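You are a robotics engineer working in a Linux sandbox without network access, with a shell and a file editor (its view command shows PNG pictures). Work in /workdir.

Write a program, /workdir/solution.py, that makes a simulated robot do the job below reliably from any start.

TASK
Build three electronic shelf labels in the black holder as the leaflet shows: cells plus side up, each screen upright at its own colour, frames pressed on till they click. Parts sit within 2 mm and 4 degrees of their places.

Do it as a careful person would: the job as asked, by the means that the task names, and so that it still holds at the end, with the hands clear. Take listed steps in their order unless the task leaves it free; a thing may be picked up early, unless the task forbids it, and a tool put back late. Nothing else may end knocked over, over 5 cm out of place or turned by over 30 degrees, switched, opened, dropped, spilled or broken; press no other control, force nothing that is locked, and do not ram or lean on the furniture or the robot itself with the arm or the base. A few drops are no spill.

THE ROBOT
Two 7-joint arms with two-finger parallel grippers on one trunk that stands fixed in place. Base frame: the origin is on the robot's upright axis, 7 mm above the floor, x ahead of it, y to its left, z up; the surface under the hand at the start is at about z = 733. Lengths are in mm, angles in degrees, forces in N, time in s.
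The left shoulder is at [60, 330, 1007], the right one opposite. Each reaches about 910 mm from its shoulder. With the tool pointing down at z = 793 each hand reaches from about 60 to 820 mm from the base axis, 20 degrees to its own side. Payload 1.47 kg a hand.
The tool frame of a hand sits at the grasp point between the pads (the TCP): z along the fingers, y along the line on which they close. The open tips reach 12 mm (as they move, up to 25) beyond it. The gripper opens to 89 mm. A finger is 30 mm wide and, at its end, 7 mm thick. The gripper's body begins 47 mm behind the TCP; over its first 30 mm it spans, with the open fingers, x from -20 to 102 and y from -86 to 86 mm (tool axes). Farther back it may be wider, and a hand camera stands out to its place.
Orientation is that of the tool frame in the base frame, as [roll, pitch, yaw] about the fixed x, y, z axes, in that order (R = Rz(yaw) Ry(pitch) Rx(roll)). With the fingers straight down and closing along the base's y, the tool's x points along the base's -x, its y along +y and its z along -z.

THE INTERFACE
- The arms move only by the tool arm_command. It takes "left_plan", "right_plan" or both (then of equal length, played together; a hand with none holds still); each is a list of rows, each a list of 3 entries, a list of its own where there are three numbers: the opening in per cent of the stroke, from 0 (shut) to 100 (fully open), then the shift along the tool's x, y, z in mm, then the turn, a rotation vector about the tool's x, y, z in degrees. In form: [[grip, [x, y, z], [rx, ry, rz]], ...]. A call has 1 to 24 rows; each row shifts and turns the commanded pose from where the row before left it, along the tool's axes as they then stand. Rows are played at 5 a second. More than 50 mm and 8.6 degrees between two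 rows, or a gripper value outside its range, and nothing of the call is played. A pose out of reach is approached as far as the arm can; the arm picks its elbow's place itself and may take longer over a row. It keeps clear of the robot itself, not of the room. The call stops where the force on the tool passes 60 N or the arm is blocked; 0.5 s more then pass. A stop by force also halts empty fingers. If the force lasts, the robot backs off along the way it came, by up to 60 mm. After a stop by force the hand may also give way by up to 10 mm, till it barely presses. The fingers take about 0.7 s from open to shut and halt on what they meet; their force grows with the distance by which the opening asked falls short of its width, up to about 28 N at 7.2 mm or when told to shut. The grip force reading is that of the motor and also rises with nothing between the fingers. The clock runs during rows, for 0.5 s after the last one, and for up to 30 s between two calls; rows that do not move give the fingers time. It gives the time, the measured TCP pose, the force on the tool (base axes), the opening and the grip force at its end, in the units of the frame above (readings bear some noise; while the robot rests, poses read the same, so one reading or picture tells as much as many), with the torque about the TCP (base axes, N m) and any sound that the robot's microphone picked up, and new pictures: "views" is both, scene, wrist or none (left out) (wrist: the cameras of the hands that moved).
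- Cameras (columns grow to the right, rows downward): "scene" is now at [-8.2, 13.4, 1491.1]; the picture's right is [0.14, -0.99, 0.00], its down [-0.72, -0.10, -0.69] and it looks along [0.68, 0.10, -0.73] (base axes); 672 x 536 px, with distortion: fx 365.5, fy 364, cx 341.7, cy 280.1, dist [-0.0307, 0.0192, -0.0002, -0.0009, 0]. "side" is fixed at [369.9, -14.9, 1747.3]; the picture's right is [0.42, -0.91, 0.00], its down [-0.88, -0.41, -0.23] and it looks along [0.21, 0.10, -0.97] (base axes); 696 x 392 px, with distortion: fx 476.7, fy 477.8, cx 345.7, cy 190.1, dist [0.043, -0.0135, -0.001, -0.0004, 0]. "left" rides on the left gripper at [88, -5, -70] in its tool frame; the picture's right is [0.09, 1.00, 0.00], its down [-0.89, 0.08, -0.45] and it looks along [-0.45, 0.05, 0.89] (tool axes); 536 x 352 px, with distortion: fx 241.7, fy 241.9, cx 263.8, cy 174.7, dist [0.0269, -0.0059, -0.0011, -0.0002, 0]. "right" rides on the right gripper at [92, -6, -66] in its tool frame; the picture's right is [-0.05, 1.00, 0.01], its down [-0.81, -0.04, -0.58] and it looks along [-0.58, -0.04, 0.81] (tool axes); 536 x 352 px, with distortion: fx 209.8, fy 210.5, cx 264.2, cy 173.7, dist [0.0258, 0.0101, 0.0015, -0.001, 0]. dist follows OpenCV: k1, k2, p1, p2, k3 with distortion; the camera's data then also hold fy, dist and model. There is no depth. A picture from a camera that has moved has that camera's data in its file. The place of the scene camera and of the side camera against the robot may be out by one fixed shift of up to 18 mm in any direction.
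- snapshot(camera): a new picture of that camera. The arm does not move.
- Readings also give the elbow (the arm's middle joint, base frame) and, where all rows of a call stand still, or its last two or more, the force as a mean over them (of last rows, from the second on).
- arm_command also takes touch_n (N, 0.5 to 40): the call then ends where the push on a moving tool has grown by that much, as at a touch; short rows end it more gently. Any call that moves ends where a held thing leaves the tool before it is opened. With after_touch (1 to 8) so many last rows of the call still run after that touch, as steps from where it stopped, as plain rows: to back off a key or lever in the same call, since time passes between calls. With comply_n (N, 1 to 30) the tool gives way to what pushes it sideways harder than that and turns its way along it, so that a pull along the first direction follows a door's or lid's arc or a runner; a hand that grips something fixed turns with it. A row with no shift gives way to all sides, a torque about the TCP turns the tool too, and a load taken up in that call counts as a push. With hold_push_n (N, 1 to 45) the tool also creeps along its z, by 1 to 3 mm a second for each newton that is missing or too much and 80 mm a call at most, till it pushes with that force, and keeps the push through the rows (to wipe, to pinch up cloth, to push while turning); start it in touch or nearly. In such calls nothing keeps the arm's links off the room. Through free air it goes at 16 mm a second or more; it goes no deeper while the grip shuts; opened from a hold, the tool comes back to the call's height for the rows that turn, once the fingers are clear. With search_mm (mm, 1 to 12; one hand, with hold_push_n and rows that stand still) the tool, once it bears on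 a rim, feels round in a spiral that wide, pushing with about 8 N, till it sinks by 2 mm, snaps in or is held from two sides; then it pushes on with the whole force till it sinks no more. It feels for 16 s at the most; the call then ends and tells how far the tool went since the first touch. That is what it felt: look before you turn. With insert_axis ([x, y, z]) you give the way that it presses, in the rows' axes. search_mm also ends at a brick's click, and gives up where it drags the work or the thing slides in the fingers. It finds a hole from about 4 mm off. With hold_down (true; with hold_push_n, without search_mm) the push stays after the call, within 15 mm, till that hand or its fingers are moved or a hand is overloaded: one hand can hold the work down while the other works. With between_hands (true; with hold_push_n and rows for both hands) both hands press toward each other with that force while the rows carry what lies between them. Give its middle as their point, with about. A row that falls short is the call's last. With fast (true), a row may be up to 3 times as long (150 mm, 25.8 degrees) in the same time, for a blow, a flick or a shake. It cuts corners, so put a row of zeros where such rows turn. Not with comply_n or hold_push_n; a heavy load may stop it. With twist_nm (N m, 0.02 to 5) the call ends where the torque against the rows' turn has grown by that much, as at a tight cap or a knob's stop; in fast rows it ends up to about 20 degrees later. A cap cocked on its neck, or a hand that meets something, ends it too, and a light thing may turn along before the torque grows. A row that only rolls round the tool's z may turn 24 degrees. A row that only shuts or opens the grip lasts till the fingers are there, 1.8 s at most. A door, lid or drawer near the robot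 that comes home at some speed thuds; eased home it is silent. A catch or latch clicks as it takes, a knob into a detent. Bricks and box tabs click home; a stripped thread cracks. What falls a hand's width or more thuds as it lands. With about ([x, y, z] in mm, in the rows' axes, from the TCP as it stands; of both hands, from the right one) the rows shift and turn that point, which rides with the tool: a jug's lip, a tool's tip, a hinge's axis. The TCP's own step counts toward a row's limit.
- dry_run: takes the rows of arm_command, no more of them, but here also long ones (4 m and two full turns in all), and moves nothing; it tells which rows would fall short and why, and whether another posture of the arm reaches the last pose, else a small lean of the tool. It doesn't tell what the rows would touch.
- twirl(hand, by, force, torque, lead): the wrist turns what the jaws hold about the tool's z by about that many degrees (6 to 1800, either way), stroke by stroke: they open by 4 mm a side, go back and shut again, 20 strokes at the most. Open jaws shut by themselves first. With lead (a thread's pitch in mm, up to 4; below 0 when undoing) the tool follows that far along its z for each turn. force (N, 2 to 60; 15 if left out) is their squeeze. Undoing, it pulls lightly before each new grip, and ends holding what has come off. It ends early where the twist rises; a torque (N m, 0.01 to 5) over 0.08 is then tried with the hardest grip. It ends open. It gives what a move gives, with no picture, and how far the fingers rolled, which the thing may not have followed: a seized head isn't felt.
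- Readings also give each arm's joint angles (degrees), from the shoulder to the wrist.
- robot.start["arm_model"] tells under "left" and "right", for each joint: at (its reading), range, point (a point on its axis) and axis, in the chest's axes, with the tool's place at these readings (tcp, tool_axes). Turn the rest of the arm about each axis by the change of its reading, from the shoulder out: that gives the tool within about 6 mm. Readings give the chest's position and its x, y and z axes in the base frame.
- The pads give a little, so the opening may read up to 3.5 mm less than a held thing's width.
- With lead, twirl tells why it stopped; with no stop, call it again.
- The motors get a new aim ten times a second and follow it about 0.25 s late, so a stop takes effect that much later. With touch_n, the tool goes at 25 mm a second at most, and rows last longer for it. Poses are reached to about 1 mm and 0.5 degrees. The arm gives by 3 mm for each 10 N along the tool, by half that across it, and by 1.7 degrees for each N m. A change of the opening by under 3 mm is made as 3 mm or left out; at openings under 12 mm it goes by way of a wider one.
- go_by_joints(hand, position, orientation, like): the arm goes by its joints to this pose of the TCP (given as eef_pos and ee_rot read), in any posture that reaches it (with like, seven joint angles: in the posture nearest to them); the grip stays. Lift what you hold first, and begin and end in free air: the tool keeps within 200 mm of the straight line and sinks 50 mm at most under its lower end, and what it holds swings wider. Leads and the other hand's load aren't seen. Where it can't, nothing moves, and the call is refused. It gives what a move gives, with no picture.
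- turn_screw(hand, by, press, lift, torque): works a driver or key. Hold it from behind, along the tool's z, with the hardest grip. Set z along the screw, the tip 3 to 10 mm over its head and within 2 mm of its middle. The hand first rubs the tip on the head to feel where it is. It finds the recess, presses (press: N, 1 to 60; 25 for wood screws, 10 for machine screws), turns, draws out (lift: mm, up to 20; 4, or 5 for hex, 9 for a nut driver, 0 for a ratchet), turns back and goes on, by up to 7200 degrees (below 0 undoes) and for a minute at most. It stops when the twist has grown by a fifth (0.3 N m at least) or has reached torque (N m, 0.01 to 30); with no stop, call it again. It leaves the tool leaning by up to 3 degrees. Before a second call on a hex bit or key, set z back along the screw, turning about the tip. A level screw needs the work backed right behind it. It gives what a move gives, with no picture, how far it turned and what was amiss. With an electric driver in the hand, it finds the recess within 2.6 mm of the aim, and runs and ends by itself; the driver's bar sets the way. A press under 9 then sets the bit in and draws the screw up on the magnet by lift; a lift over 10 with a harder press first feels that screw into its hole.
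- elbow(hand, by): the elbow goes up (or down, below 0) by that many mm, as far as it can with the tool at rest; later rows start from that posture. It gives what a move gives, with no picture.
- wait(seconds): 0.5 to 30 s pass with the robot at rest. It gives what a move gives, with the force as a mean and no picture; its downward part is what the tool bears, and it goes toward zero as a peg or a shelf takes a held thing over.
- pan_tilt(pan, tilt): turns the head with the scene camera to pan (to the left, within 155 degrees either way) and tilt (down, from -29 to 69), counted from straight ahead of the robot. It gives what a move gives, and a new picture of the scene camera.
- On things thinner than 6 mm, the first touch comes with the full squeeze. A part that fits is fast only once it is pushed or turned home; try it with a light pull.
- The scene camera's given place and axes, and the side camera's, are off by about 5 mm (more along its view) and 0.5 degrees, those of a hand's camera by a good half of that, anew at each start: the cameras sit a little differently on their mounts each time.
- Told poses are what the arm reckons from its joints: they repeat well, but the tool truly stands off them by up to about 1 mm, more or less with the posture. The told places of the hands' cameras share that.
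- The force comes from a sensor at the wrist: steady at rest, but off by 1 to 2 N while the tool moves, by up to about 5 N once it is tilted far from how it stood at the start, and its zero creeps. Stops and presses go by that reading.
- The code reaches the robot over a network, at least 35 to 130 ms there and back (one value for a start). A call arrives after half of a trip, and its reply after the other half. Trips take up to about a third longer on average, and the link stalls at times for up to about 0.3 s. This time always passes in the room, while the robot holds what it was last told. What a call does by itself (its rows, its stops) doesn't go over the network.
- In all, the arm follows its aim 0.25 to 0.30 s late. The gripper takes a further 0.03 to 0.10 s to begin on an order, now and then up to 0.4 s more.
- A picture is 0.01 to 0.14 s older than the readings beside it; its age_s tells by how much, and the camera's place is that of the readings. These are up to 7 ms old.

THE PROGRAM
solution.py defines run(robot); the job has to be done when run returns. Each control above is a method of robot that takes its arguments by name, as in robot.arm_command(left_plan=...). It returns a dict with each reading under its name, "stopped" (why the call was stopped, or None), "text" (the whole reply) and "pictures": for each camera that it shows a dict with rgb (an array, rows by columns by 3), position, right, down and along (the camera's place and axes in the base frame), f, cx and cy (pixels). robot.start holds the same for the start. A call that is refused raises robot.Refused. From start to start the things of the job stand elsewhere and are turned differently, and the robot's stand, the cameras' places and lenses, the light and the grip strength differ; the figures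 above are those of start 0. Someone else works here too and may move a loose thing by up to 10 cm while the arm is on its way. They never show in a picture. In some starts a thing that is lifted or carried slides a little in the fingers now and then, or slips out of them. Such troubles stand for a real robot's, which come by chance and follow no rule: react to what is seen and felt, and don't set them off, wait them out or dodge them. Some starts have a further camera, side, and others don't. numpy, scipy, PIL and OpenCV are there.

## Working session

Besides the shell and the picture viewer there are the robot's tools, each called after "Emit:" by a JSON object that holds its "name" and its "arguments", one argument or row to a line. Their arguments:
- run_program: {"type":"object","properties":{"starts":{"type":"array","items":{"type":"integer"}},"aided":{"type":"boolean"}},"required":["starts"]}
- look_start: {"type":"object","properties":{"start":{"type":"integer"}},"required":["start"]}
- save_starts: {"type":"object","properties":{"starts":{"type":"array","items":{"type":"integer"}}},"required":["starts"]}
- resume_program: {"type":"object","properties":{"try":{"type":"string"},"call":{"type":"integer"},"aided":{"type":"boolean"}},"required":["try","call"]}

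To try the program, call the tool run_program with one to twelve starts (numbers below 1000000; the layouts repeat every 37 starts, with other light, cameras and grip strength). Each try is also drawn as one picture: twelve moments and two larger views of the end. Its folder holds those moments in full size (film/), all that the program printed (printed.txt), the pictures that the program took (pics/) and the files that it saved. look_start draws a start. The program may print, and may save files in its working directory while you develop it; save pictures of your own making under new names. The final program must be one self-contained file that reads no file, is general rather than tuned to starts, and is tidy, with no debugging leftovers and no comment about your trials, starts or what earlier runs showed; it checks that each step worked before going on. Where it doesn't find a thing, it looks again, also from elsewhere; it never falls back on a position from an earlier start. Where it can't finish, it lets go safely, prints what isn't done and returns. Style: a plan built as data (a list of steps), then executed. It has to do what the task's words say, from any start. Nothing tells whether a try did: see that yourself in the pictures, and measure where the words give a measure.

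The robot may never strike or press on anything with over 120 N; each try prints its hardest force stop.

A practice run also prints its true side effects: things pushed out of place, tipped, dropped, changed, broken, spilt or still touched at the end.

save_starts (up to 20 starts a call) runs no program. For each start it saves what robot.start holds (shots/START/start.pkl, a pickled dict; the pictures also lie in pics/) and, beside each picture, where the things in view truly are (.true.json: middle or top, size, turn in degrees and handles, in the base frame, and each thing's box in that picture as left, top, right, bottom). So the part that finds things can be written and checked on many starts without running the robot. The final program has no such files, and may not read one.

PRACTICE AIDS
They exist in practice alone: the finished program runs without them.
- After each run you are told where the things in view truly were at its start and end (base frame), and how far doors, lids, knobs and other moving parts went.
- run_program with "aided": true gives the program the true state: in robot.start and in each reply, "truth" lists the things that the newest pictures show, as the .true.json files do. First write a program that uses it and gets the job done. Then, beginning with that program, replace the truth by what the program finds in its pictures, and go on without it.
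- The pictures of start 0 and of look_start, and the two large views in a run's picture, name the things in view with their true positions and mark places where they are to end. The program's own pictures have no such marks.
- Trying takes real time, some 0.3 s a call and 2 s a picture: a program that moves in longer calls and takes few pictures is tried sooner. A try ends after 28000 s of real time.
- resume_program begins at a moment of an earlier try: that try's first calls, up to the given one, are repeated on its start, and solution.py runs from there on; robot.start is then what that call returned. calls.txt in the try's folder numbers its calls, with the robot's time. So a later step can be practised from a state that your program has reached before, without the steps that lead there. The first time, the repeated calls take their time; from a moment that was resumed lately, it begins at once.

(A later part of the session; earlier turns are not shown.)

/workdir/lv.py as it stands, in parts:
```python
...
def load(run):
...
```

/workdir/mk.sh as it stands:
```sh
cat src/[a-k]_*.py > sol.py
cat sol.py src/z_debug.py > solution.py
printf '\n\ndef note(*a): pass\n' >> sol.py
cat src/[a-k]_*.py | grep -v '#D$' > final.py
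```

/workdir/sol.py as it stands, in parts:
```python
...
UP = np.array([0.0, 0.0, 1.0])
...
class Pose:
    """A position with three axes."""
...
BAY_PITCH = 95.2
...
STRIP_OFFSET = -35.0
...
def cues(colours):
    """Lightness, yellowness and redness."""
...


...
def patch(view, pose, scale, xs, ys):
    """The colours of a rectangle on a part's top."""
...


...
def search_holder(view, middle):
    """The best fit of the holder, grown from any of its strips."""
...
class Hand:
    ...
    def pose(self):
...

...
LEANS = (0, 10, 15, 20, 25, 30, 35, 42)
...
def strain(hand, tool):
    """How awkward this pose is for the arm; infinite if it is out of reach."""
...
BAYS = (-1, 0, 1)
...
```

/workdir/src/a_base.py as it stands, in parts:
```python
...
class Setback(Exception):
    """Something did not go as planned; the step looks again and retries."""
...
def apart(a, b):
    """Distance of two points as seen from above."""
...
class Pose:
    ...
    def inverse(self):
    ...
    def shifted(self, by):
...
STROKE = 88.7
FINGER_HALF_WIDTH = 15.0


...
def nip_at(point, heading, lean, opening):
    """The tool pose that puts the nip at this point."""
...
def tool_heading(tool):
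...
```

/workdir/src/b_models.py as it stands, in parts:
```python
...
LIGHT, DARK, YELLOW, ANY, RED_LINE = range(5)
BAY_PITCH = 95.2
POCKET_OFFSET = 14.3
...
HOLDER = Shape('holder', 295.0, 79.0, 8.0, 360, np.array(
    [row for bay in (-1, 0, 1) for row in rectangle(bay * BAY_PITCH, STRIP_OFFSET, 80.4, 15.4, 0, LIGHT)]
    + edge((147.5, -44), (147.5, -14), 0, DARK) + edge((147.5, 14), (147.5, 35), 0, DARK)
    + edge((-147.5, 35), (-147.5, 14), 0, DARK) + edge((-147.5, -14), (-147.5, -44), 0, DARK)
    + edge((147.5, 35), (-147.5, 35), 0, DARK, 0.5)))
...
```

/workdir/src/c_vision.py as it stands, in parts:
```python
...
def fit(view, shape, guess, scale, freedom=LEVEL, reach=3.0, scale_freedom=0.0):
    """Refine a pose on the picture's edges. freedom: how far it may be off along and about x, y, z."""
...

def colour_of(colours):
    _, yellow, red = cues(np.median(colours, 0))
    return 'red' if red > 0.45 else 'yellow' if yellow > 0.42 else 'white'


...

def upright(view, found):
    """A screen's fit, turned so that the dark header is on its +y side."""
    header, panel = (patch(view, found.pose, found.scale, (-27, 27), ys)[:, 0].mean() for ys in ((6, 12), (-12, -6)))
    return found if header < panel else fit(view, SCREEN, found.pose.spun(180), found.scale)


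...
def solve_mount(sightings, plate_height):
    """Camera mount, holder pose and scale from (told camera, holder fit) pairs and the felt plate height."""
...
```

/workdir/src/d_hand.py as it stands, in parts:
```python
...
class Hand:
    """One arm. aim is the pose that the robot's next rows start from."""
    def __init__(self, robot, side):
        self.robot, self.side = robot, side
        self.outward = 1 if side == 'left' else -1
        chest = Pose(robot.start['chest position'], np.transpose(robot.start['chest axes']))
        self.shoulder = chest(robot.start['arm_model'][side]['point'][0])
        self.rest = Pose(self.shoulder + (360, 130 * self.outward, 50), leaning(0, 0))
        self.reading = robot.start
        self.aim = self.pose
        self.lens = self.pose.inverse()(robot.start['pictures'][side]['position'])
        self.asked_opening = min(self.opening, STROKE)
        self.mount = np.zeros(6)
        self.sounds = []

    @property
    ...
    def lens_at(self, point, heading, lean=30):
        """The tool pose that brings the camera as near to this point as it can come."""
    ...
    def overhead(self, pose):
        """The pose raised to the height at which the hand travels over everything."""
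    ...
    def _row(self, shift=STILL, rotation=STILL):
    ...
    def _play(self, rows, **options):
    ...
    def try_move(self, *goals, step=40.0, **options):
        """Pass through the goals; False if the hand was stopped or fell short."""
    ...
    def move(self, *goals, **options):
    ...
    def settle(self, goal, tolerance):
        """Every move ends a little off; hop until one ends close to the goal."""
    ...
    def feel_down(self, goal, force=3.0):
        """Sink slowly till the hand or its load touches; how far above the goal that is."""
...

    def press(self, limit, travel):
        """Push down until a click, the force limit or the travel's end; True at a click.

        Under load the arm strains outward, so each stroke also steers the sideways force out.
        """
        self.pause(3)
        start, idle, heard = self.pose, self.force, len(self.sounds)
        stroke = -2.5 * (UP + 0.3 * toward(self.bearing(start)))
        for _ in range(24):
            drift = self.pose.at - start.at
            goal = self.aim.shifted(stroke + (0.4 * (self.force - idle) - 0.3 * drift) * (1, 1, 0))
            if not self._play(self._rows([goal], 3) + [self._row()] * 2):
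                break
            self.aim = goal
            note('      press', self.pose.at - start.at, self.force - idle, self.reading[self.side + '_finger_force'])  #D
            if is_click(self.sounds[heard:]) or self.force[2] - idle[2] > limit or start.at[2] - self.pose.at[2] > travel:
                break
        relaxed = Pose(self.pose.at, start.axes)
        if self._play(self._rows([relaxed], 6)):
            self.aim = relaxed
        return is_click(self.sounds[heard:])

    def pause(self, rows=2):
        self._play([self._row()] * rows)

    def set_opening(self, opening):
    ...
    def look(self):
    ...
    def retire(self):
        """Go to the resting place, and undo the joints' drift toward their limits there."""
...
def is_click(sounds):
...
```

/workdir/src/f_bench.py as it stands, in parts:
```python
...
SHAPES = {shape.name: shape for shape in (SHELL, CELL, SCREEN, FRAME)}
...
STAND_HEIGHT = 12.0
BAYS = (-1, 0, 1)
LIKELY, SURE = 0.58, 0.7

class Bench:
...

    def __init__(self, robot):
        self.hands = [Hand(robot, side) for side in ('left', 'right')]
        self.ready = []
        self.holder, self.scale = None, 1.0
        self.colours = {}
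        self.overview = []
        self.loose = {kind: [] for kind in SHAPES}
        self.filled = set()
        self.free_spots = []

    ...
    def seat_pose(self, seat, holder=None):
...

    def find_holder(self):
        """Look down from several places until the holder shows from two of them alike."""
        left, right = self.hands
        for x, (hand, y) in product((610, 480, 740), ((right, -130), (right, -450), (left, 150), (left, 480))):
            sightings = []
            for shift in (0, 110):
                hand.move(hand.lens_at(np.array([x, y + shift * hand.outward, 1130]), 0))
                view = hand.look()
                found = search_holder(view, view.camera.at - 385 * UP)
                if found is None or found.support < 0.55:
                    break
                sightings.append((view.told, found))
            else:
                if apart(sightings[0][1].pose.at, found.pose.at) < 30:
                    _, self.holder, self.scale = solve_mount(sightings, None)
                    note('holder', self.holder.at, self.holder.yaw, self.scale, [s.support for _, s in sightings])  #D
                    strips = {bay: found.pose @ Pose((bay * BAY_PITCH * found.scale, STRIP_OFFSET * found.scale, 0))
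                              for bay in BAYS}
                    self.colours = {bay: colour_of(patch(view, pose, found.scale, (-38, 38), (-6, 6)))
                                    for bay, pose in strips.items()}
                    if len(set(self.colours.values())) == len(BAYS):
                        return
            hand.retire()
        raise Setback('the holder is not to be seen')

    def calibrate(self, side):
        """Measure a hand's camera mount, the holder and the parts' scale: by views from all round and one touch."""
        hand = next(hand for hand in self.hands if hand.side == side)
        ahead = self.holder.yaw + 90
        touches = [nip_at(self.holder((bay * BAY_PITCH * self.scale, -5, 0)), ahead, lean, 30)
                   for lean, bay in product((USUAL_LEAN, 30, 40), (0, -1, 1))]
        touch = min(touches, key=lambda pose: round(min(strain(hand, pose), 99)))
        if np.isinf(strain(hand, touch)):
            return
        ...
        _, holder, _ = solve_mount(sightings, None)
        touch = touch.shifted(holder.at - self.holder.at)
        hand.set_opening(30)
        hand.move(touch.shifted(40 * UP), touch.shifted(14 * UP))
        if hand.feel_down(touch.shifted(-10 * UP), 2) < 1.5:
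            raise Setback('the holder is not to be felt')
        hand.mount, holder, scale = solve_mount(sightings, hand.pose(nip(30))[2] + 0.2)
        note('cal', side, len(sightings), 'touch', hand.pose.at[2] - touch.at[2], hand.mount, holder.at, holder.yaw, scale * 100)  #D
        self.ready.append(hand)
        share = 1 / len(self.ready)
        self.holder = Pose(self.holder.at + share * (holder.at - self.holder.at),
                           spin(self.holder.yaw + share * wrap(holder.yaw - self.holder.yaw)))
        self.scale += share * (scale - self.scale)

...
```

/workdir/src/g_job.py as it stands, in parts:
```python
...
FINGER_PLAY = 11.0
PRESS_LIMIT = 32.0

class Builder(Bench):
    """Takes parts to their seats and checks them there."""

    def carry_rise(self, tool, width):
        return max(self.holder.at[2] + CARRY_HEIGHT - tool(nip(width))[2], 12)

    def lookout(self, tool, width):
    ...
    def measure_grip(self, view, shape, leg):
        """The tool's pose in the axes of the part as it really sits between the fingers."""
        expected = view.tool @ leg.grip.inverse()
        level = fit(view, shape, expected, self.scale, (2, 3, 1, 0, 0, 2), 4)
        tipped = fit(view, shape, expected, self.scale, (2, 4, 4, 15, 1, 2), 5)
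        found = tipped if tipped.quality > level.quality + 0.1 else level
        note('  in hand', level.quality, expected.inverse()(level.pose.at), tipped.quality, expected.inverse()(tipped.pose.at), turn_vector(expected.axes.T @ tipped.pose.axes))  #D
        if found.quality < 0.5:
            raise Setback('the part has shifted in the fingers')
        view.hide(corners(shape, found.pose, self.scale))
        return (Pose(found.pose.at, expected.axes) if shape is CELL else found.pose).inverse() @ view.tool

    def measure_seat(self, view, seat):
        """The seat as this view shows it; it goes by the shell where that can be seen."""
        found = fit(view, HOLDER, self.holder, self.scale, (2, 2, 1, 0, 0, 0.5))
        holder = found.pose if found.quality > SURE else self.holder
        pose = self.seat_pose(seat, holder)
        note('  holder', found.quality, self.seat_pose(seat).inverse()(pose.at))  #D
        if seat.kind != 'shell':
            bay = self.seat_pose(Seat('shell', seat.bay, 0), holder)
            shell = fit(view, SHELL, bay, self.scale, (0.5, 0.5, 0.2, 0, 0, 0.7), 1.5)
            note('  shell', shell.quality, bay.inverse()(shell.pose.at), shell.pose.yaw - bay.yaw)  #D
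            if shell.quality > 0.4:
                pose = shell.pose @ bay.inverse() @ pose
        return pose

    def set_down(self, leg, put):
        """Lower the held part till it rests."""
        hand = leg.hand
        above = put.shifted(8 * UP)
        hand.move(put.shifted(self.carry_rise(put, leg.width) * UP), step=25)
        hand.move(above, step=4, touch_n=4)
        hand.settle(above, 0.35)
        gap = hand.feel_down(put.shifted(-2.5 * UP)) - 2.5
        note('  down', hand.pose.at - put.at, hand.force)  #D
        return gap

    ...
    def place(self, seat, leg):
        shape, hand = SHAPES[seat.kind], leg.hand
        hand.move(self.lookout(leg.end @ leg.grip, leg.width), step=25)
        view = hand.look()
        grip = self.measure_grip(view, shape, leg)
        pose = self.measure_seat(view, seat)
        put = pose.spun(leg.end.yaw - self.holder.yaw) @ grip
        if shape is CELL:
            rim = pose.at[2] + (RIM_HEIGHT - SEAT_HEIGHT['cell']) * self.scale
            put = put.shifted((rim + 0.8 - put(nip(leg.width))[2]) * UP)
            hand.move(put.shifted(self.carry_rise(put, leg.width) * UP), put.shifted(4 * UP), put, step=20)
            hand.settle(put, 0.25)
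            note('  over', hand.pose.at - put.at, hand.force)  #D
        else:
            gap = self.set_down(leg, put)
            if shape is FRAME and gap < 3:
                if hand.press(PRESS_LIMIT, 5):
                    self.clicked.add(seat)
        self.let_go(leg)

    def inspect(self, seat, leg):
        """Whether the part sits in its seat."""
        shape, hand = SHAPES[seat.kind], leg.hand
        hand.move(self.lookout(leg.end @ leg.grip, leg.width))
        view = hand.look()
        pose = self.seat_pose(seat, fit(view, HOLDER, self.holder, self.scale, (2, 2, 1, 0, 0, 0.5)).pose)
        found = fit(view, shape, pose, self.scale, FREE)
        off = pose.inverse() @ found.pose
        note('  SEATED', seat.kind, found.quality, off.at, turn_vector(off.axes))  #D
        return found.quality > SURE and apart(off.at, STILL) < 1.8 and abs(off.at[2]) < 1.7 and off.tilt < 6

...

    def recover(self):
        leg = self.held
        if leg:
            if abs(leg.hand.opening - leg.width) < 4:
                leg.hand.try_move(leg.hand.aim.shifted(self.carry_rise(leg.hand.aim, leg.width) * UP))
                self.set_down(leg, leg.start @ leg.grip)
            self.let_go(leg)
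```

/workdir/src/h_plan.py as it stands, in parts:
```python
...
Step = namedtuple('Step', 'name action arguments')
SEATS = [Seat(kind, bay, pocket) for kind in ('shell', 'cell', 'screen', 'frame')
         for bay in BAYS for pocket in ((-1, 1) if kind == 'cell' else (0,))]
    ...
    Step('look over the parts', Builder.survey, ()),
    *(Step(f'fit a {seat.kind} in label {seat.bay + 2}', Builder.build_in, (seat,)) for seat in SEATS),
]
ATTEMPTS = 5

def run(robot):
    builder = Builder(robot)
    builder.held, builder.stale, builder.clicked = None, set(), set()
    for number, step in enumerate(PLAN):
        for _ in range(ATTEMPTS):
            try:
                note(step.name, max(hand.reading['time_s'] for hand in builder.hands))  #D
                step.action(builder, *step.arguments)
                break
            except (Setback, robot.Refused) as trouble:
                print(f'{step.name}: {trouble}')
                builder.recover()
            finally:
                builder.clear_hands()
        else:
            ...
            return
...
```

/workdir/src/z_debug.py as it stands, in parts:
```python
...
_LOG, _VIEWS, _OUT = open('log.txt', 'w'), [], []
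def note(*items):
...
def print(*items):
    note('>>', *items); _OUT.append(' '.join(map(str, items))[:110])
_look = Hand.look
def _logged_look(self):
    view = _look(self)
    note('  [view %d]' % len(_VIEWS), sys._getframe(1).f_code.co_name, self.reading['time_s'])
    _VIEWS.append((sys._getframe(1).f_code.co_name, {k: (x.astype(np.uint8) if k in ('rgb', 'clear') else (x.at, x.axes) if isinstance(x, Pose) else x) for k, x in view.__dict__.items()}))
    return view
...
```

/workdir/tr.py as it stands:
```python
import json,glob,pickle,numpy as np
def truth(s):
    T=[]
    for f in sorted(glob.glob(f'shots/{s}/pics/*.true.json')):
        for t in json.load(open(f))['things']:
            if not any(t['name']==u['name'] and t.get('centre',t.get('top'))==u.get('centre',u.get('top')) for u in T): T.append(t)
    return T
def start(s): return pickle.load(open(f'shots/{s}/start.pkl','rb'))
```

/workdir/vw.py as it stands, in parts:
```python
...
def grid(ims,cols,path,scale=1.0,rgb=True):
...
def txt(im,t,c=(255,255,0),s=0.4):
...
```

```bash
cd /workdir && grep -v "force on the tool changed" runs/021_start4/log.txt | cut -c1-300 
```

```text
    off [0.18 2.07 1.17] [ 0.13  0.24 -0.08] [10.7, 41.5, 4.4, 90.3, -23.1, 32.8, 45.8]
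    off [-0.42 -1.43 -1.53] [-0.34 -0.19 -0.09] [11.0, 41.6, 4.3, 90.8, -23.2, 31.6, 46.4]
TOP left -1 20 90 0 -1.03 0.00
   hp 15 [-0.2  0.  -0.5] [-0.4  -1.04  0.06] [-0.1  0.  15.5] 0.00 22.50
2.20 ["left joints allow a turn about the tool's z of: [240.0, -170.0]", 'stops so far: 1']
    off [-0.2 -0.1 -3.5] [-0.18 -0.05  0.03] [11.5, 42.7, 3.5, 90.2, -23.1, 31.6, 46.7]
   after [-0.3 -0.1 -0.5] [-0.18 -0.05  0.03] [ 1.5 -0.8 10.4] 0.00 22.00
    off [ -4.2   1.5 -11.9] [ 0.32  1.01 -0.  ] [11.5, 42.0, 3.8, 90.3, -22.7, 33.3, 46.0]
   after [-4.2  1.5  3.1] [ 0.32  1.01 -0.  ] [-0.1 -0.1 -0.2] 0.00 21.40
    off [0.68 0.07 1.87] [ 0.18  0.05 -0.08] [11.6, 41.5, 3.6, 90.2, -22.6, 32.6, 45.8]
TOP left -1 20 90 0 -1.03 0.00
    !  stopped in row 15 (left hand): the arm was blocked; the commanded pose is now the measured one 773.60
   hp 45 [-0.2 -0.4 -0.1] [-0.86 -2.6   0.02] [-3.1  0.8  4.2] 0.00 22.00
4.00 ["left joints allow a turn about the tool's z of: [240.0, -170.0]", 'stops so far: 2', 'stopped in row 15 (left hand): the arm was blocked; the commanded pose is now the measured one']
    off [ 0.5  0.3 -2.1] [-0.22 -0.26 -0.1 ] [12.1, 42.4, 2.7, 90.6, -22.4, 30.8, 45.9]
   after [0.5 0.3 0.8] [-0.22 -0.26 -0.1 ] [ 0.4 -0.4  0.1] 0.00 21.90
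   after [-0.2 -0.1 14.4] [ 0.29  0.38 -0.06] [ 0.2 -0.2 -0.5] 0.00 21.60
TOP right 0 30 90 0 2.01 0.00
    !  stopped in row 20 (right hand): the arm was blocked; the commanded pose is now the measured one 798.50
   hp 45 [-0.3 -0.6 -0.1] [ 1.9  -3.33  0.03] [-4.5 -2.9  8.3] 0.00 21.90
5.00 ["right joints allow a turn about the tool's z of: [170.0, -230.0]", 'stops so far: 3', 'stopped in row 20 (right hand): the arm was blocked; the commanded pose is now the measured one']
    off [-0.2 -0.3 -3. ] [0.12 0.24 0.1 ] [28.5, 63.3, 6.8, 57.8, -25.9, 32.4, 34.1]
   after [-0.3 -0.4  0. ] [0.12 0.24 0.1 ] [0.  0.3 1.3] 0.00 21.60
   after [-0.1  0.4 14.3] [0.03 0.22 0.05] [ 0.3  0.3 -0.3] 0.00 22.60
    off [1.7  1.03 5.37] [-0.02 -0.62  0.05] [29.1, 70.9, 7.4, 43.0, -24.0, 38.6, 30.2]
Traceback (most recent call last):
  File "solution.py", line 1042, in run
    _run(robot)
    ~~~~^^^^^^^
  File "solution.py", line 1122, in _run
    def _run(robot): experiment(restore(robot))
                     ~~~~~~~~~~^^^^^^^^^^^^^^^^
  File "solution.py", line 1119, in experiment
    goto(b,R,0,30,90,60*s);hp(R,[45],20)
    ~~~~^^^^^^^^^^^^^^^^^^
  File "solution.py", line 1068, in goto
    hand.move(g.shifted(40*UP),g.shifted(8*UP));hand.settle(g.shifted(8*UP),.4)
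    ~~~~~~~~~^^^^^^^^^^^^^^^^^^^^^^^^^^^^^^^^^^
  File "solution.py", line 526, in move
    raise Setback(self.reading['stopped'] or f'the {self.side} hand fell short')
<run_path>.Setback: the right hand fell short
```

```bash
cd /workdir && awk '/fit a screen in label 1/,/fit a frame in label 1/' runs/016_start4/log.txt | grep -v "force on the tool" | cut -c1-150; awk '/fit a frame in label 2/,/fit a frame in label 3/' runs/016_start5/log.txt | cut -c1-150
```

```text
fit a screen in label 1 477.00
screen seen [(656.0, 153.0, 'white', 0.99), (662.0, 62.0, 'yellow', 0.93), (666.0, -30.0, 'red', 0.82), (473.0, 297.0, 'white', 0.64)]
  leg left cost 0.14 lean 20.00 twist 32.28 [655.65 152.9  762.46] [740.69 182.56 767.1 ]
    off [-1.16 -0.91  0.56] [-0.12  0.07  0.23] [8.3, 26.9, 13.2, 114.9, -39.5, 27.7, 69.0]
  [view 65] pick 482.80
  confirm 0.96 [-0.43  0.53  1.08] h 11.58
  [view 66] pick 485.70
  confirm 1.00 [-0.14 -0.05  0.25] h 11.83
  grip 0.07 27.70 [-0.1  0.   0. ]
  [view 67] place 492.30
  in hand 0.99 [-0.16 -0.13  0.51] 0.99 [-0.14 -0.11  0.55] [0.05 0.14 0.77]
  holder 0.98 [-0.2 -0.4 -0.3]
  shell 0.58 [ 0.47  0.17 -0.35] -0.05
  down [ 0.77 -0.28  1.07] [0.2 0.1 0.9]
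  [view 68] inspect 501.50
  SEATED screen 0.78 [1.09 0.93 0.93] [ 0.13  0.95 -0.5 ]
    off [-0.57 -1.89  0.7 ] [ 0.1 -0.1  0.1] [-24.8, -19.2, 4.4, 121.3, 1.4, 77.7, -20.8]
fit a screen in label 2 506.10
  leg left cost 0.31 lean 25.00 twist 20.71 [661.79  62.46 764.02] [765.5   86.99 767.1 ]
  [view 69] pick 511.60
  confirm 0.92 [ 0.54  0.07 -0.43] h 11.63
  [view 70] pick 514.50
  confirm 1.00 [ 0.11 -0.16 -0.04] h 11.60
  grip 0.07 27.00 [-0.3 -0.1  2.6]
  [view 71] place 522.10
  in hand 0.96 [-0.08  0.89 -0.19] 0.96 [-0.09  0.89 -0.17] [0.18 0.02 0.15]
  holder 0.93 [-0.39 -0.41 -0.66]
  shell 0.53 [-0.31  0.46 -0.2 ] 0.07
  down [ 0.38 -0.05  0.57] [-0.1  0.3  0.5]
  [view 72] inspect 532.90
  SEATED screen 0.76 [-0.23  0.82 -0.48] [-0.12 -1.64  0.08]
    off [-0.57 -0.59  1.3 ] [ 0.1  0.2 -0. ] [-24.1, -18.8, 3.7, 120.9, 1.1, 78.1, -20.8]
fit a screen in label 3 537.40
  leg right cost 1.50 lean 30.00 twist -21.35 [665.5  -29.82 765.79] [790.3   -8.58 767.1 ]
    off [-1.75 -0.02 -2.19] [-0.08 -0.11  0.26] [3.5, 35.1, 27.1, 108.9, -71.5, 25.0, 80.2]
  [view 73] pick 542.30
  confirm 0.90 [-1.23  0.12 -0.61] h 13.22
  [view 74] pick 545.20
  confirm 0.97 [ 0.18 -0.23  0.51] h 13.73
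  grip 0.07 27.90 [ 0.2 -0.2  0.2]
  [view 75] place 554.70
  in hand 0.90 [ 2.07  0.31 -0.69] 0.90 [ 2.03  0.18 -0.93] [ 0.9  -0.16  0.32]
  holder 0.97 [0.53 0.38 1.13]
  shell 0.57 [0.06 0.27 0.07] 0.18
  down [-0.2   0.01  2.37] [-0.1 -0.5  1.3]
  [view 76] inspect 564.40
  SEATED screen 0.81 [-2.6  -0.18  1.29] [-0.62  2.19  0.2 ]
  NOT SEATED
    off [ 1.17  0.51 -1.9 ] [ 0.1 -0.1  0. ] [-57.9, -22.5, 31.5, 121.0, 11.9, 78.6, -30.8]
fit a frame in label 1 572.10
fit a frame in label 2 594.80
  leg right cost 0.05 lean 20.00 twist 1.12 [513.29 -26.67 743.28] [708.44  -2.07 760.01]
  [view 72] pick 599.80
  confirm 0.94 [-0.28  0.3  -1.17] h -0.66
  [view 73] pick 603.80
  confirm 0.83 [-0.07  0.27 -0.3 ] h -0.96
  grip -0.36 27.60 [ 0.2  0.  -0.1]
  [view 74] place 614.00
  in hand 0.53 [-0.87 -3.22  3.67] 0.57 [-0.8  -1.75  0.26] [ 7.19  0.09 -0.05]
  holder 0.89 [ 0.57 -0.59  0.56]
  shell 0.60 [-0.23  0.92 -0.23] 0.03
    !  stopped in row 8 (right hand): the force on the tool changed by as much as was asked; the commanded pose now lies on the row's line, as far alo
  down [1.09 0.22 4.56] [ 1.4 -0.5 -0.2]
  [view 75] inspect 623.00
  SEATED frame 0.84 [-0.95  0.16  0.24] [ 0.56  0.02 -0.35]
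fit a frame in label 3 629.40
```

```bash
cd /workdir && cat > t19.py <<'E'
from lv import *
a=load('016_start4');b=load('016_start5');c=load('016_start1')
ims=[txt(v.rgb,t) for t,v in (a[75],a[76],b[74],c[73])]
grid(ims,2,'v/a.png',1.5)
E
python t19.py; grep -h "in hand" runs/016_start*/log.txt | cut -c1-130
```

```text
  in hand 0.80 [-0.09 -0.11 -0.36] 0.81 [-0.13 -0.06 -0.43] [ 0.12 -0.28 -0.  ]
  in hand 0.87 [-0.06 -0.45 -0.61] 0.87 [-0.07 -0.47 -0.58] [-0.09 -0.04 -0.25]
  in hand 0.83 [-0.16  0.34  0.08] 0.83 [-0.2   0.29  0.19] [-0.18 -0.29 -0.15]
  in hand 0.98 [ 0.5  -0.11 -0.25] 0.98 [ 0.5  -0.15 -0.33] [-0.08  0.07 -0.  ]
  in hand 0.97 [-0.03 -0.99 -0.14] 0.97 [-0.03 -1.01 -0.18] [-0.02 -0.03 -0.  ]
  in hand 0.97 [ 0.31 -0.16  0.41] 0.97 [ 0.31 -0.09  0.56] [0.13 0.07 0.  ]
  in hand 0.98 [ 0.86 -0.32  0.52] 0.98 [ 0.86 -0.23  0.69] [0.08 0.02 0.  ]
  in hand 0.97 [ 0.23  0.24 -0.19] 0.97 [ 0.23  0.3  -0.08] [0.29 0.07 0.  ]
  in hand 0.96 [ 0.17 -0.06 -0.44] 0.96 [ 0.18 -0.08 -0.48] [0.13 0.17 0.  ]
  in hand 0.99 [ 0.15  0.85 -0.37] 0.99 [ 0.21  0.86 -0.34] [ 0.08  0.34 -0.33]
  in hand 0.99 [-0.01 -0.96  0.13] 0.99 [-0.06 -0.88  0.3 ] [ 0.44 -0.21 -0.47]
  in hand 0.99 [ 0.41  0.27 -0.4 ] 0.99 [ 0.34  0.1  -0.78] [-0.77 -0.09 -0.08]
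  in hand 0.62 [-0.58  0.29  0.41] 0.62 [-0.64  0.25  0.49] [-0.09 -0.29 -0.28]
  in hand 0.59 [-0.5  -0.61  1.02] 0.63 [-0.38 -0.18  0.19] [ 1.   -0.11  0.02]
  in hand 0.68 [-0.62 -0.72  0.41] 0.72 [-1.29 -1.96  2.88] [-1.97 -0.54 -0.22]
  in hand 0.86 [ 0.03 -0.02  0.01] 0.86 [ 0.03  0.08 -0.2 ] [ 0.27 -0.1  -0.03]
  in hand 0.90 [-0.03  0.18 -0.68] 0.91 [-0.01  0.22 -0.78] [ 0.1   0.17 -0.01]
  in hand 0.73 [ 0.5  -0.5  -0.89] 0.59 [ 0.5  -3.89 -0.58] [ 3.55  0.13 -0.36]
  in hand 0.97 [ 0.36 -0.09  0.3 ] 0.97 [ 0.36 -0.07  0.33] [-0.03  0.05 -0.  ]
  in hand 0.98 [ 0.06 -0.26  0.37] 0.98 [ 0.05 -0.16  0.57] [0.29 0.07 0.  ]
  in hand 0.98 [-0.05 -0.02  0.58] 0.98 [-0.05 -0.04  0.54] [-0.33  0.13 -0.  ]
  in hand 0.96 [-0.11  0.09  0.75] 0.96 [-0.11  0.14  1.05] [ 0.36 -0.   -0.  ]
  in hand 0.95 [-0.31  0.69  0.39] 0.95 [-0.31  0.72  0.47] [-0.1   0.03 -0.  ]
  in hand 0.95 [-0.42  0.34 -0.16] 0.95 [-0.42  0.33 -0.2 ] [-0.02 -0.06  0.  ]
  in hand 0.99 [-0.16 -0.13  0.51] 0.99 [-0.14 -0.11  0.55] [0.05 0.14 0.77]
  in hand 0.96 [-0.08  0.89 -0.19] 0.96 [-0.09  0.89 -0.17] [0.18 0.02 0.15]
  in hand 0.90 [ 2.07  0.31 -0.69] 0.90 [ 2.03  0.18 -0.93] [ 0.9  -0.16  0.32]
  in hand 0.77 [ 0.12 -0.52  0.25] 0.77 [ 0.12 -0.44  0.07] [0.44 0.09 0.16]
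  in hand 0.63 [-0.2  -0.95  0.49] 0.64 [-0.16 -1.12  0.41] [1.14 0.27 0.18]
  in hand 0.75 [ 0.27 -0.12 -0.09] 0.75 [ 0.32  0.05 -0.83] [ 1.51  0.23 -0.09]
  in hand 0.85 [-0.44 -0.52  1.73] 0.86 [-0.55 -0.35  1.13] [ 1.08 -0.34 -0.23]
  in hand 0.83 [-0.44 -0.54  1.03] 0.73 [-0.53 -2.21 -0.11] [10.17  0.12  0.27]
  in hand 0.87 [-0.57  0.04  0.12] 0.73 [-0.59 -1.8  -0.22] [ 7.97 -0.22 -0.  ]
  in hand 0.97 [ 0.85  0.32 -0.  ] 0.97 [0.84 0.57 0.49] [0.92 0.13 0.  ]
  in hand 0.97 [0.8  0.01 0.31] 0.97 [0.79 0.35 0.96] [ 1.12 -0.06 -0.  ]
  in hand 0.98 [0.47 0.61 0.42] 0.98 [0.46 0.94 1.07] [0.92 0.02 0.  ]
  in hand 0.97 [ 0.44 -0.31 -0.2 ] 0.97 [ 0.44 -0.09  0.23] [0.99 0.04 0.  ]
  in hand 0.97 [ 0.42 -0.08  0.46] 0.98 [0.42 0.02 0.66] [ 0.2  -0.08 -0.  ]
  in hand 0.98 [0.44 0.65 0.31] 0.98 [0.44 0.76 0.53] [0.3  0.05 0.  ]
  in hand 0.94 [ 0.27 -0.09  0.58] 0.94 [ 0.29 -0.05  0.66] [ 0.27  0.1  -0.08]
  in hand 0.97 [ 0.22 -0.22 -0.1 ] 0.97 [ 0.26 -0.23 -0.12] [-0.07  0.18 -0.04]
  in hand 0.97 [0.44 0.06 0.05] 0.87 [-1.53 -5.07 -9.06] [-7.65 -0.06 -0.16]
  in hand 0.75 [-0.5  -0.42  0.7 ] 0.77 [-0.53 -0.6   1.12] [-0.93 -0.09 -0.09]
  in hand 0.53 [-0.87 -3.22  3.67] 0.57 [-0.8  -1.75  0.26] [ 7.19  0.09 -0.05]
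  in hand 0.78 [-0.41  0.43 -0.92] 0.62 [-0.89 -2.17 -0.5 ] [ 9.   -0.23 -0.12]
```

View /workdir/v/a.png

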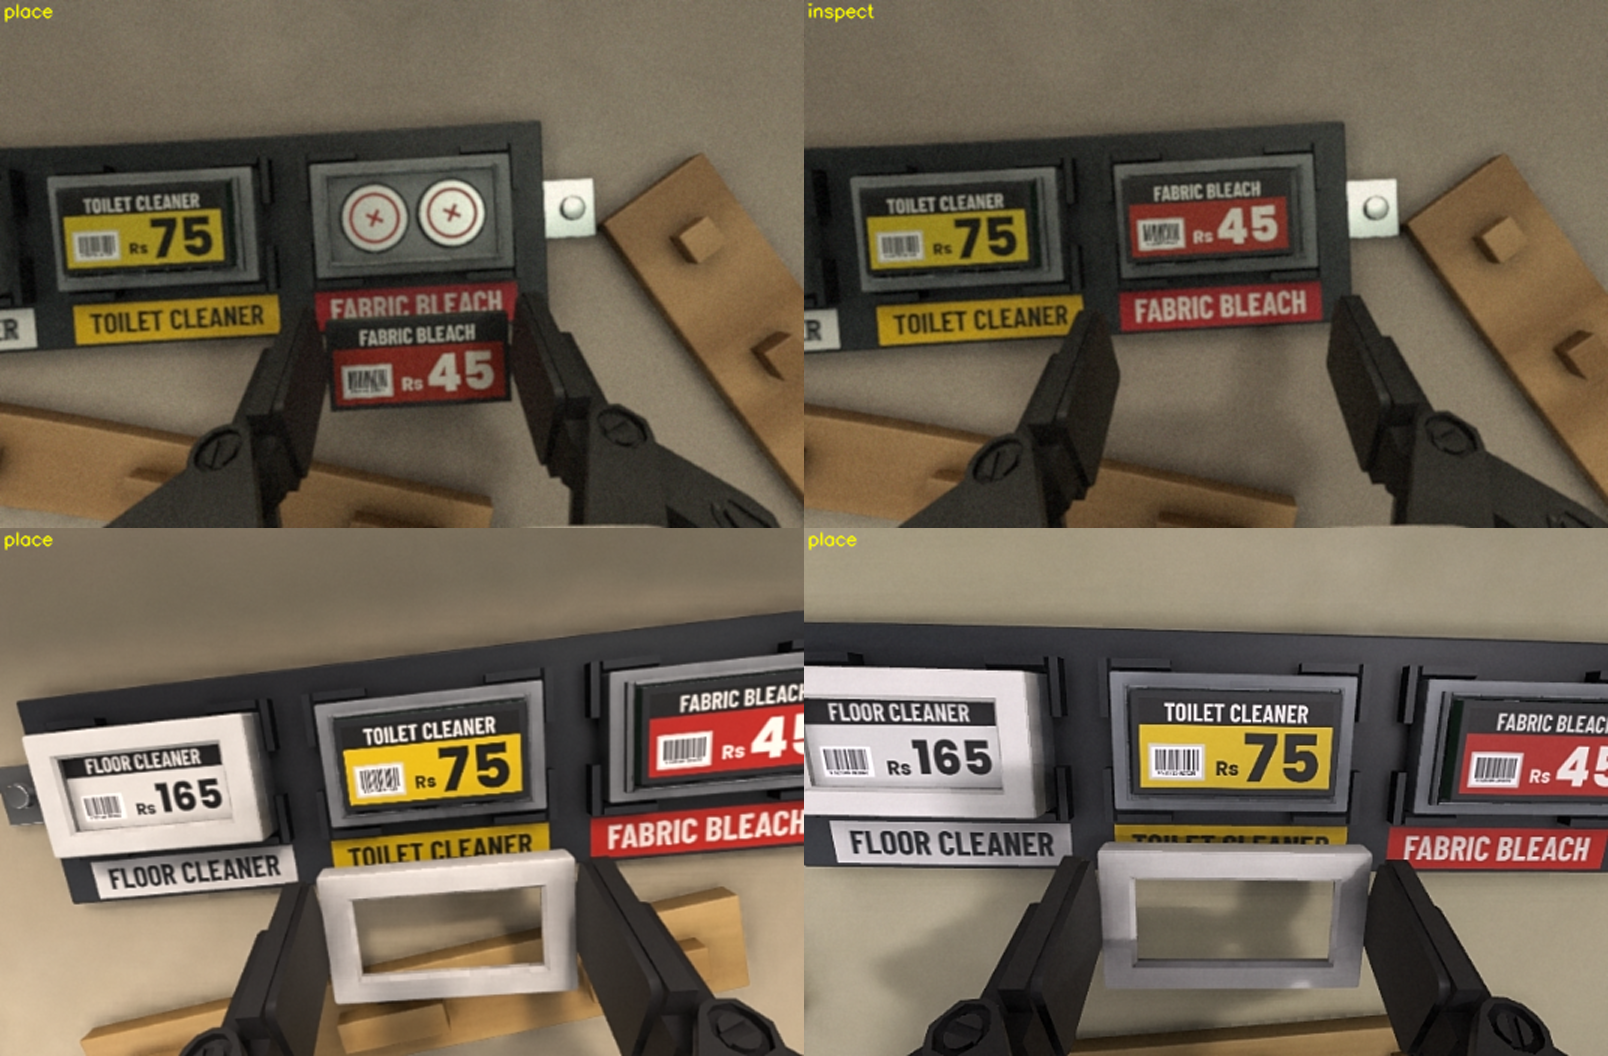

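```bash
cd /workdir && python - <<'E'
from tr import *
T=truth(4)
for t in T[:3]: print(t)
print([t['name'] for t in T])
E
grep -n "holder\|view" runs/016_start4/log.txt | head -12; df -h /workdir | tail -1; du -sh runs/016_start4
```

```text
{'name': 'label back shell', 'centre': [472.0, 246.0, 750.0], 'size': [77.0, 44.0, 12.0], 'yaw': -76.0, 'tilt': 0, 'foot_top_z': [744.0, 757.0], 'box': [251, 118, 310, 163]}
{'name': 'coin cell', 'centre': [592.0, 230.0, 762.0], 'size': [25.0, 25.0, 5.0], 'yaw': 129.0, 'tilt': 0, 'foot_top_z': [760.0, 765.0], 'box': [270, 205, 285, 218]}
{'name': 'coin cell', 'centre': [726.0, -208.0, 762.0], 'size': [25.0, 25.0, 5.0], 'yaw': 135.0, 'tilt': 0, 'foot_top_z': [760.0, 765.0], 'box': [56, 280, 72, 290]}
['label back shell', 'coin cell', 'coin cell', 'white price screen', 'label back shell', 'coin cell', 'coin cell', 'yellow price screen', 'label back shell', 'coin cell', 'coin cell', 'red price screen', 'label front frame', 'label front frame', 'label front frame', 'cell board']
2:find the holder 12.00
4:  [view 0] find_holder 15.40
5:  [view 1] find_holder 20.20
6:holder [766.29  89.72 745.5 ] -75.55 1.04 [0.8746353250632493, 0.5721500876461323]
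7:  [view 2] find_holder 26.30
8:  [view 3] find_holder 32.10
9:  [view 4] find_holder 35.30
10:holder [767.13  84.8  751.08] -75.37 1.04 [0.9156909228028706, 0.8331432513326607]
11:  [view 5] find_holder 41.30
12:  [view 6] find_holder 47.40
13:  [view 7] find_holder 53.90
14:  [view 8] find_holder 59.80
/dev/vda        252G  2.5G   79G   3% /
93M	runs/016_start4
```

```bash
cd /workdir && cat > t19.py <<'E'
from lv import *
a=load('016_start4')
ims=[]
for t,v in a[:12]:
    if t!='find_holder': continue
    f=search_holder(v,v.camera.at-385*UP);o=''
    if f:
        o=[np.round(cues(np.median(patch(v,f.pose@Pose((b*BAY_PITCH*f.scale,STRIP_OFFSET*f.scale,0)),f.scale,(-38,38),(-6,6)),0))[1:],2) for b in BAYS]
        print(round(f.support,2),o)
    ims.append(txt(v.rgb,t))
grid(ims,4,'v/a.png',.6)
E
python t19.py
```

```text
0.87 [array([0.11, 0.01], dtype=float32), array([0.93, 0.17], dtype=float32), array([0.49, 0.4 ], dtype=float32)]
0.57 [array([0.15, 0.04], dtype=float32), array([0.94, 0.18], dtype=float32), array([0.51, 0.43], dtype=float32)]
0.34 [array([0.26, 0.09], dtype=float32), array([0.47, 0.19], dtype=float32), array([0.49, 0.19], dtype=float32)]
0.92 [array([ 0.07, -0.02], dtype=float32), array([0.86, 0.12], dtype=float32), array([0.59, 0.47], dtype=float32)]
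0.83 [array([ 0.08, -0.02], dtype=float32), array([0.88, 0.11], dtype=float32), array([0.56, 0.44], dtype=float32)]
0.41 [array([0.22, 0.05], dtype=float32), array([ 0.06, -0.03], dtype=float32), array([0.85, 0.13], dtype=float32)]
0.28 [array([0.26, 0.09], dtype=float32), array([0.55, 0.2 ], dtype=float32), array([0.55, 0.2 ], dtype=float32)]
0.28 [array([0.26, 0.1 ], dtype=float32), array([0.3 , 0.11], dtype=float32), array([0.51, 0.01], dtype=float32)]
0.31 [array([0.26, 0.09], dtype=float32), array([ 0.09, -0.01], dtype=float32), array([0.48, 0.05], dtype=float32)]
0.35 [array([0.25, 0.07], dtype=float32), array([0.21, 0.05], dtype=float32), array([0.21, 0.04], dtype=float32)]
0.83 [array([0.1 , 0.01], dtype=float32), array([1.07, 0.18], dtype=float32), array([0.51, 0.43], dtype=float32)]
0.58 [array([0.11, 0.  ], dtype=float32), array([1.12, 0.19], dtype=float32), array([0.54, 0.46], dtype=float32)]
```

View /workdir/v/a.png

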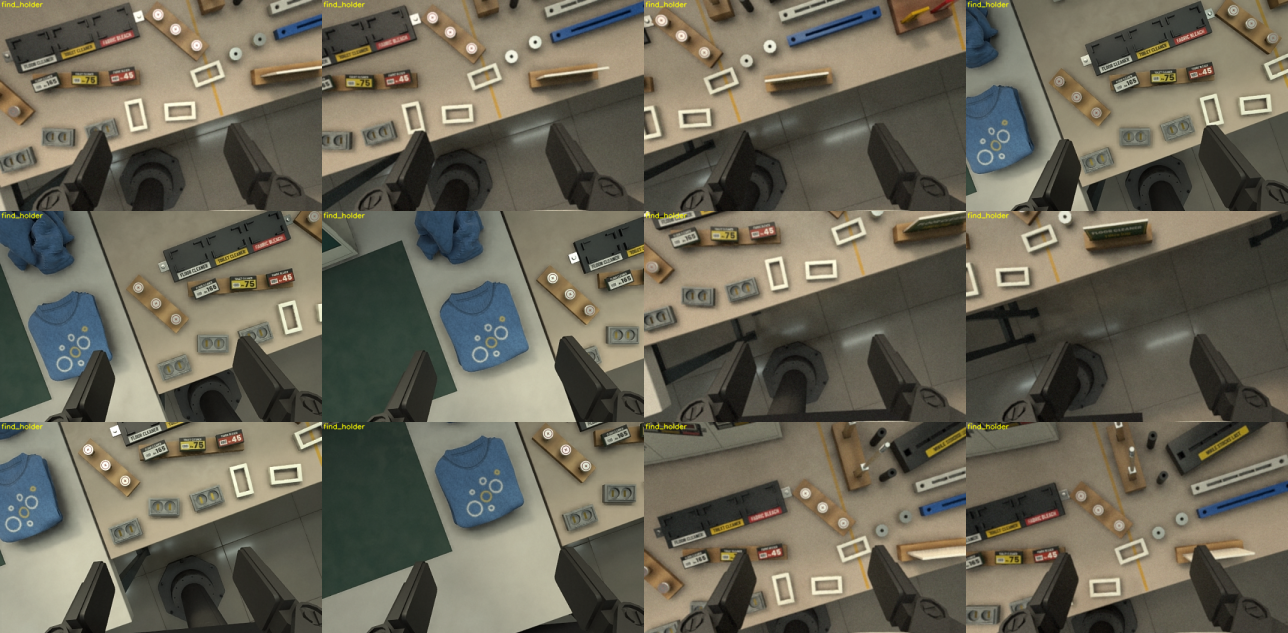

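```bash
cd /workdir && mkdir -p old && mv src/m?.py src/x*.py src/hold.py old/ && python - <<'E'
import re
def sub(f,a,b,cnt=1):
    s=open(f).read(); assert a in s,(f,a); open(f,'w').write(s.replace(a,b,cnt))
def between(f,a,b,new):
    s=open(f).read(); i=s.index(a); j=s.index(b,i); open(f,'w').write(s[:i]+new+s[j:])
between('src/c_vision.py','def colour_of','def upright','''HUES = {'white': (0.05, 0.0), 'yellow': (0.85, 0.15), 'red': (0.6, 0.55)}


def hue_misses(colours):
    """How far these colours are from each of the hues."""
    return np.linalg.norm(np.subtract(cues(np.median(colours, 0))[1:], list(HUES.values())), axis=1)


def screen_colour(view, pose, scale):
    return list(HUES)[hue_misses(patch(view, pose, scale, (-25, -3), (1.3, 3.5))).argmin()]


def strip_colours(view, holder, scale):
    """The colour of each bay's strip."""
    strips = [holder @ Pose((bay * BAY_PITCH * scale, STRIP_OFFSET * scale, 0)) for bay in BAYS]
    _, hues = linear_sum_assignment([hue_misses(patch(view, strip, scale, (-38, 38), (-6, 6))) for strip in strips])
    return {bay: list(HUES)[hue] for bay, hue in zip(BAYS, hues)}


''')
sub('src/b_models.py','BAY_PITCH = 95.2','BAYS = (-1, 0, 1)\nBAY_PITCH = 95.2')
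sub('src/f_bench.py','BAYS = (-1, 0, 1)\n','')
between('src/f_bench.py','    def find_holder','    def calibrate','''    def find_holder(self):
        """Look down from place after place until the holder shows, and from a second viewpoint too."""
        left, right = self.hands
        for x, (hand, y) in product((640, 500, 740), ((right, -130), (right, -450), (left, 150), (left, 480))):
            sightings = []
            while len(sightings) < 2:
                hand.move(hand.lens_at(np.array([x, y, hand.shoulder[2] + 125]), 0))
                view = hand.look()
                found = search_holder(view, view.camera.at - 385 * UP)
                if found is None or found.support < 0.55:
                    break
                sightings.append((view.told, found))
                y += np.copysign(110, found.pose.at[1] - y)
            if len(sightings) == 2 and apart(sightings[0][1].pose.at, found.pose.at) < 30:
                _, self.holder, self.scale = solve_mount(sightings, None)
                self.colours = strip_colours(view, found.pose, found.scale)
                note('holder', self.holder.at, self.holder.yaw, self.scale, [s.support for _, s in sightings], self.colours)  #D
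                return
            hand.retire()
        raise Setback('the holder is not to be seen')

''')
sub('src/f_bench.py','''        self.ready.append(hand)
''','''        hand.holder = holder
        self.ready.append(hand)
''')
sub('src/d_hand.py','''        self.sounds = []
''','''        self.holder = None
        self.sounds = []
''')
between('src/d_hand.py','    def press','    def pause','''    def press(self, forces, travel):
        """Push down with each force in turn, till a click or the travel's end, and ease off; True at a click.

        Under load the arm yields about its shoulder, so for a straight push it is driven along that arc.
        """
        start, heard = self.pose, len(self.sounds)
        arm = start.at - self.shoulder
        way = np.cross(np.cross(UP, arm), arm) @ start.axes
        way /= np.linalg.norm(way)
        for force in forces:
            free = self._play([self._row()] * (4 + force // 6), hold_push_n=force, insert_axis=way.tolist())
            note('      press', force, self.pose.at - start.at, self.force, self.opening, self.reading[self.side + '_finger_force'])  #D
            if not free or is_click(self.sounds[heard:]) or start.at[2] - self.pose.at[2] > travel:
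                break
        for _ in range(8):
            if self.force[2] > 4:
                self._play([self._row((-0.45 * self.force[2] * way).tolist())])
        note('      eased', self.pose.at - start.at, self.force, self.opening)  #D
        self.aim = self.pose
        return is_click(self.sounds[heard:])

''')
f='src/g_job.py'
sub(f,'PRESS_LIMIT = 32.0','''GRIPPED_PRESS = (9, 17, 24, 30)
TOP_PRESSES = ((38,), (45,), (45,))''')
sub(f,'''    def carry_rise''','''    def __init__(self, robot):
        super().__init__(robot)
        self.held, self.stale, self.clicked = None, set(), set()

    def carry_rise''')
sub(f,'''    def measure_seat(self, view, seat):''','''    def measure_seat(self, view, seat, hand):''')
sub(f,'''fit(view, HOLDER, self.holder, self.scale, (2, 2, 1, 0, 0, 0.5))
        holder = found.pose if found.quality > SURE else self.holder''','''fit(view, HOLDER, hand.holder, self.scale, (2, 2, 0.3, 0, 0, 0.5))
        holder = found.pose if found.quality > SURE else hand.holder''')
sub(f,"self.seat_pose(seat).inverse()(pose.at))  #D","self.seat_pose(seat, hand.holder).inverse()(pose.at))  #D")
sub(f,'self.measure_seat(view, seat)','self.measure_seat(view, seat, hand)')
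sub(f,'hand.press(PRESS_LIMIT, 5)','hand.press(GRIPPED_PRESS, 2.5)')
sub(f,'fit(view, HOLDER, self.holder, self.scale, (2, 2, 1, 0, 0, 0.5)).pose','fit(view, HOLDER, hand.holder, self.scale, (2, 2, 0.3, 0, 0, 0.5)).pose')
sub(f,'(2, 3, 1, 0, 0, 2), 4)','(0.5, 1, 0.5, 0, 0, 1), 1.5)')
sub(f,'level.quality + 0.1','level.quality + 0.2')
sub(f,'found.quality < 0.5','found.quality < 0.35')
sub(f,'''        hand.settle(above, 0.35)
''','''        hand.settle(above, 0.35)
        hand.look()  #D
''')
sub(f,'''        shape, hand = SHAPES[seat.kind], leg.hand
        hand.move(self.lookout(leg.end @ leg.grip, leg.width))
''','''        shape, hand = SHAPES[seat.kind], leg.hand
        hand.look()  #D
        hand.move(self.lookout(leg.end @ leg.grip, leg.width))
''')
sub(f,'''    def recover''','''    def press_home(self, seat):
        """Press a frame that has not clicked yet with a finger tip on each of its long sides."""
        for forces in TOP_PRESSES:
            if seat in self.clicked:
                return
            choices = []
            for hand, swing, lean in product(self.ready, (-60, 60, -50, 50), LEANS):
                opening = 36.6 * self.scale / np.sin(np.radians(abs(swing))) - FINGER_THICKNESS
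                tool = nip_at(self.seat_pose(seat, hand.holder).at, hand.holder.yaw + 90 + swing, lean, opening)
                cost = strain(hand, tool) + ((lean - 15) / 12) ** 2 - abs(swing) / 10 + apart(hand.shoulder, tool.at) / 50
                choices.append((cost, hand, opening, tool))
            _, hand, opening, tool = min(choices, key=lambda choice: choice[0])
            note('  top', hand.side, opening, 180 - tool.tilt, tool_heading(tool) - hand.holder.yaw - 90)  #D
            hand.asked_opening = opening
            hand.move(hand.overhead(tool), tool.shifted(15 * UP), tool.shifted(8 * UP))
            hand.settle(tool.shifted(8 * UP), 0.5)
            gap = hand.feel_down(tool.shifted(-3 * UP), 2) - 3
            note('  top gap', gap)  #D
            if hand.press(forces, 5):
                self.clicked.add(seat)
            hand.try_move(hand.aim.shifted(2 * UP))
            hand.set_opening(opening + 30)
            hand.move(tool.shifted(15 * UP))
        if seat not in self.clicked:
            note('  NOT CLICKED')  #D

    def recover''')
sub('src/a_base.py','FINGER_HALF_WIDTH = 15.0','FINGER_HALF_WIDTH = 15.0\nFINGER_THICKNESS = 7.0')
f='src/h_plan.py'
sub(f,"    builder.held, builder.stale, builder.clicked = None, set(), set()\n","")
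sub(f,"for seat in SEATS),\n","for seat in SEATS),\n    *(Step(f'press frame {seat.bay + 2} home', Builder.press_home, (seat,)) for seat in SEATS[-3:]),\n")
sub('src/z_debug.py',"    _VIEWS.append((sys","    view.ctx={k:(x.at.tolist(),x.axes.tolist()) if isinstance(x,Pose) else x for k,x in _ctx(self).items()}\n    _VIEWS.append((sys")
sub('src/z_debug.py',"_look = Hand.look","""def _ctx(hand):
    c={'side':hand.side,'holder':hand.holder,'opening':hand.opening};f=sys._getframe(2)
    while f:
        L=f.f_locals
        if isinstance(L.get('seat'),Seat): c.setdefault('seat',tuple(L['seat']))
        if isinstance(L.get('leg'),Leg) and 'grip' not in c: c.update(grip=L['leg'].grip,start=L['leg'].start,end=L['leg'].end)
        if isinstance(L.get('self'),Bench): c['scale']=L['self'].scale
        f=f.f_back
    return c
_look = Hand.look""")
open('ed.py','w').write('''def sub(f,a,b,cnt=1):
    f='src/'+f;s=open(f).read(); assert a in s,(f,a); open(f,'w').write(s.replace(a,b,cnt))
def between(f,a,b,new):
    f='src/'+f;s=open(f).read(); i=s.index(a); j=s.index(b,i) if b else len(s); open(f,'w').write(s[:i]+new+s[j:])
''')
E
sh mk.sh; python -c "import sol"
```

```text
(no output)
```

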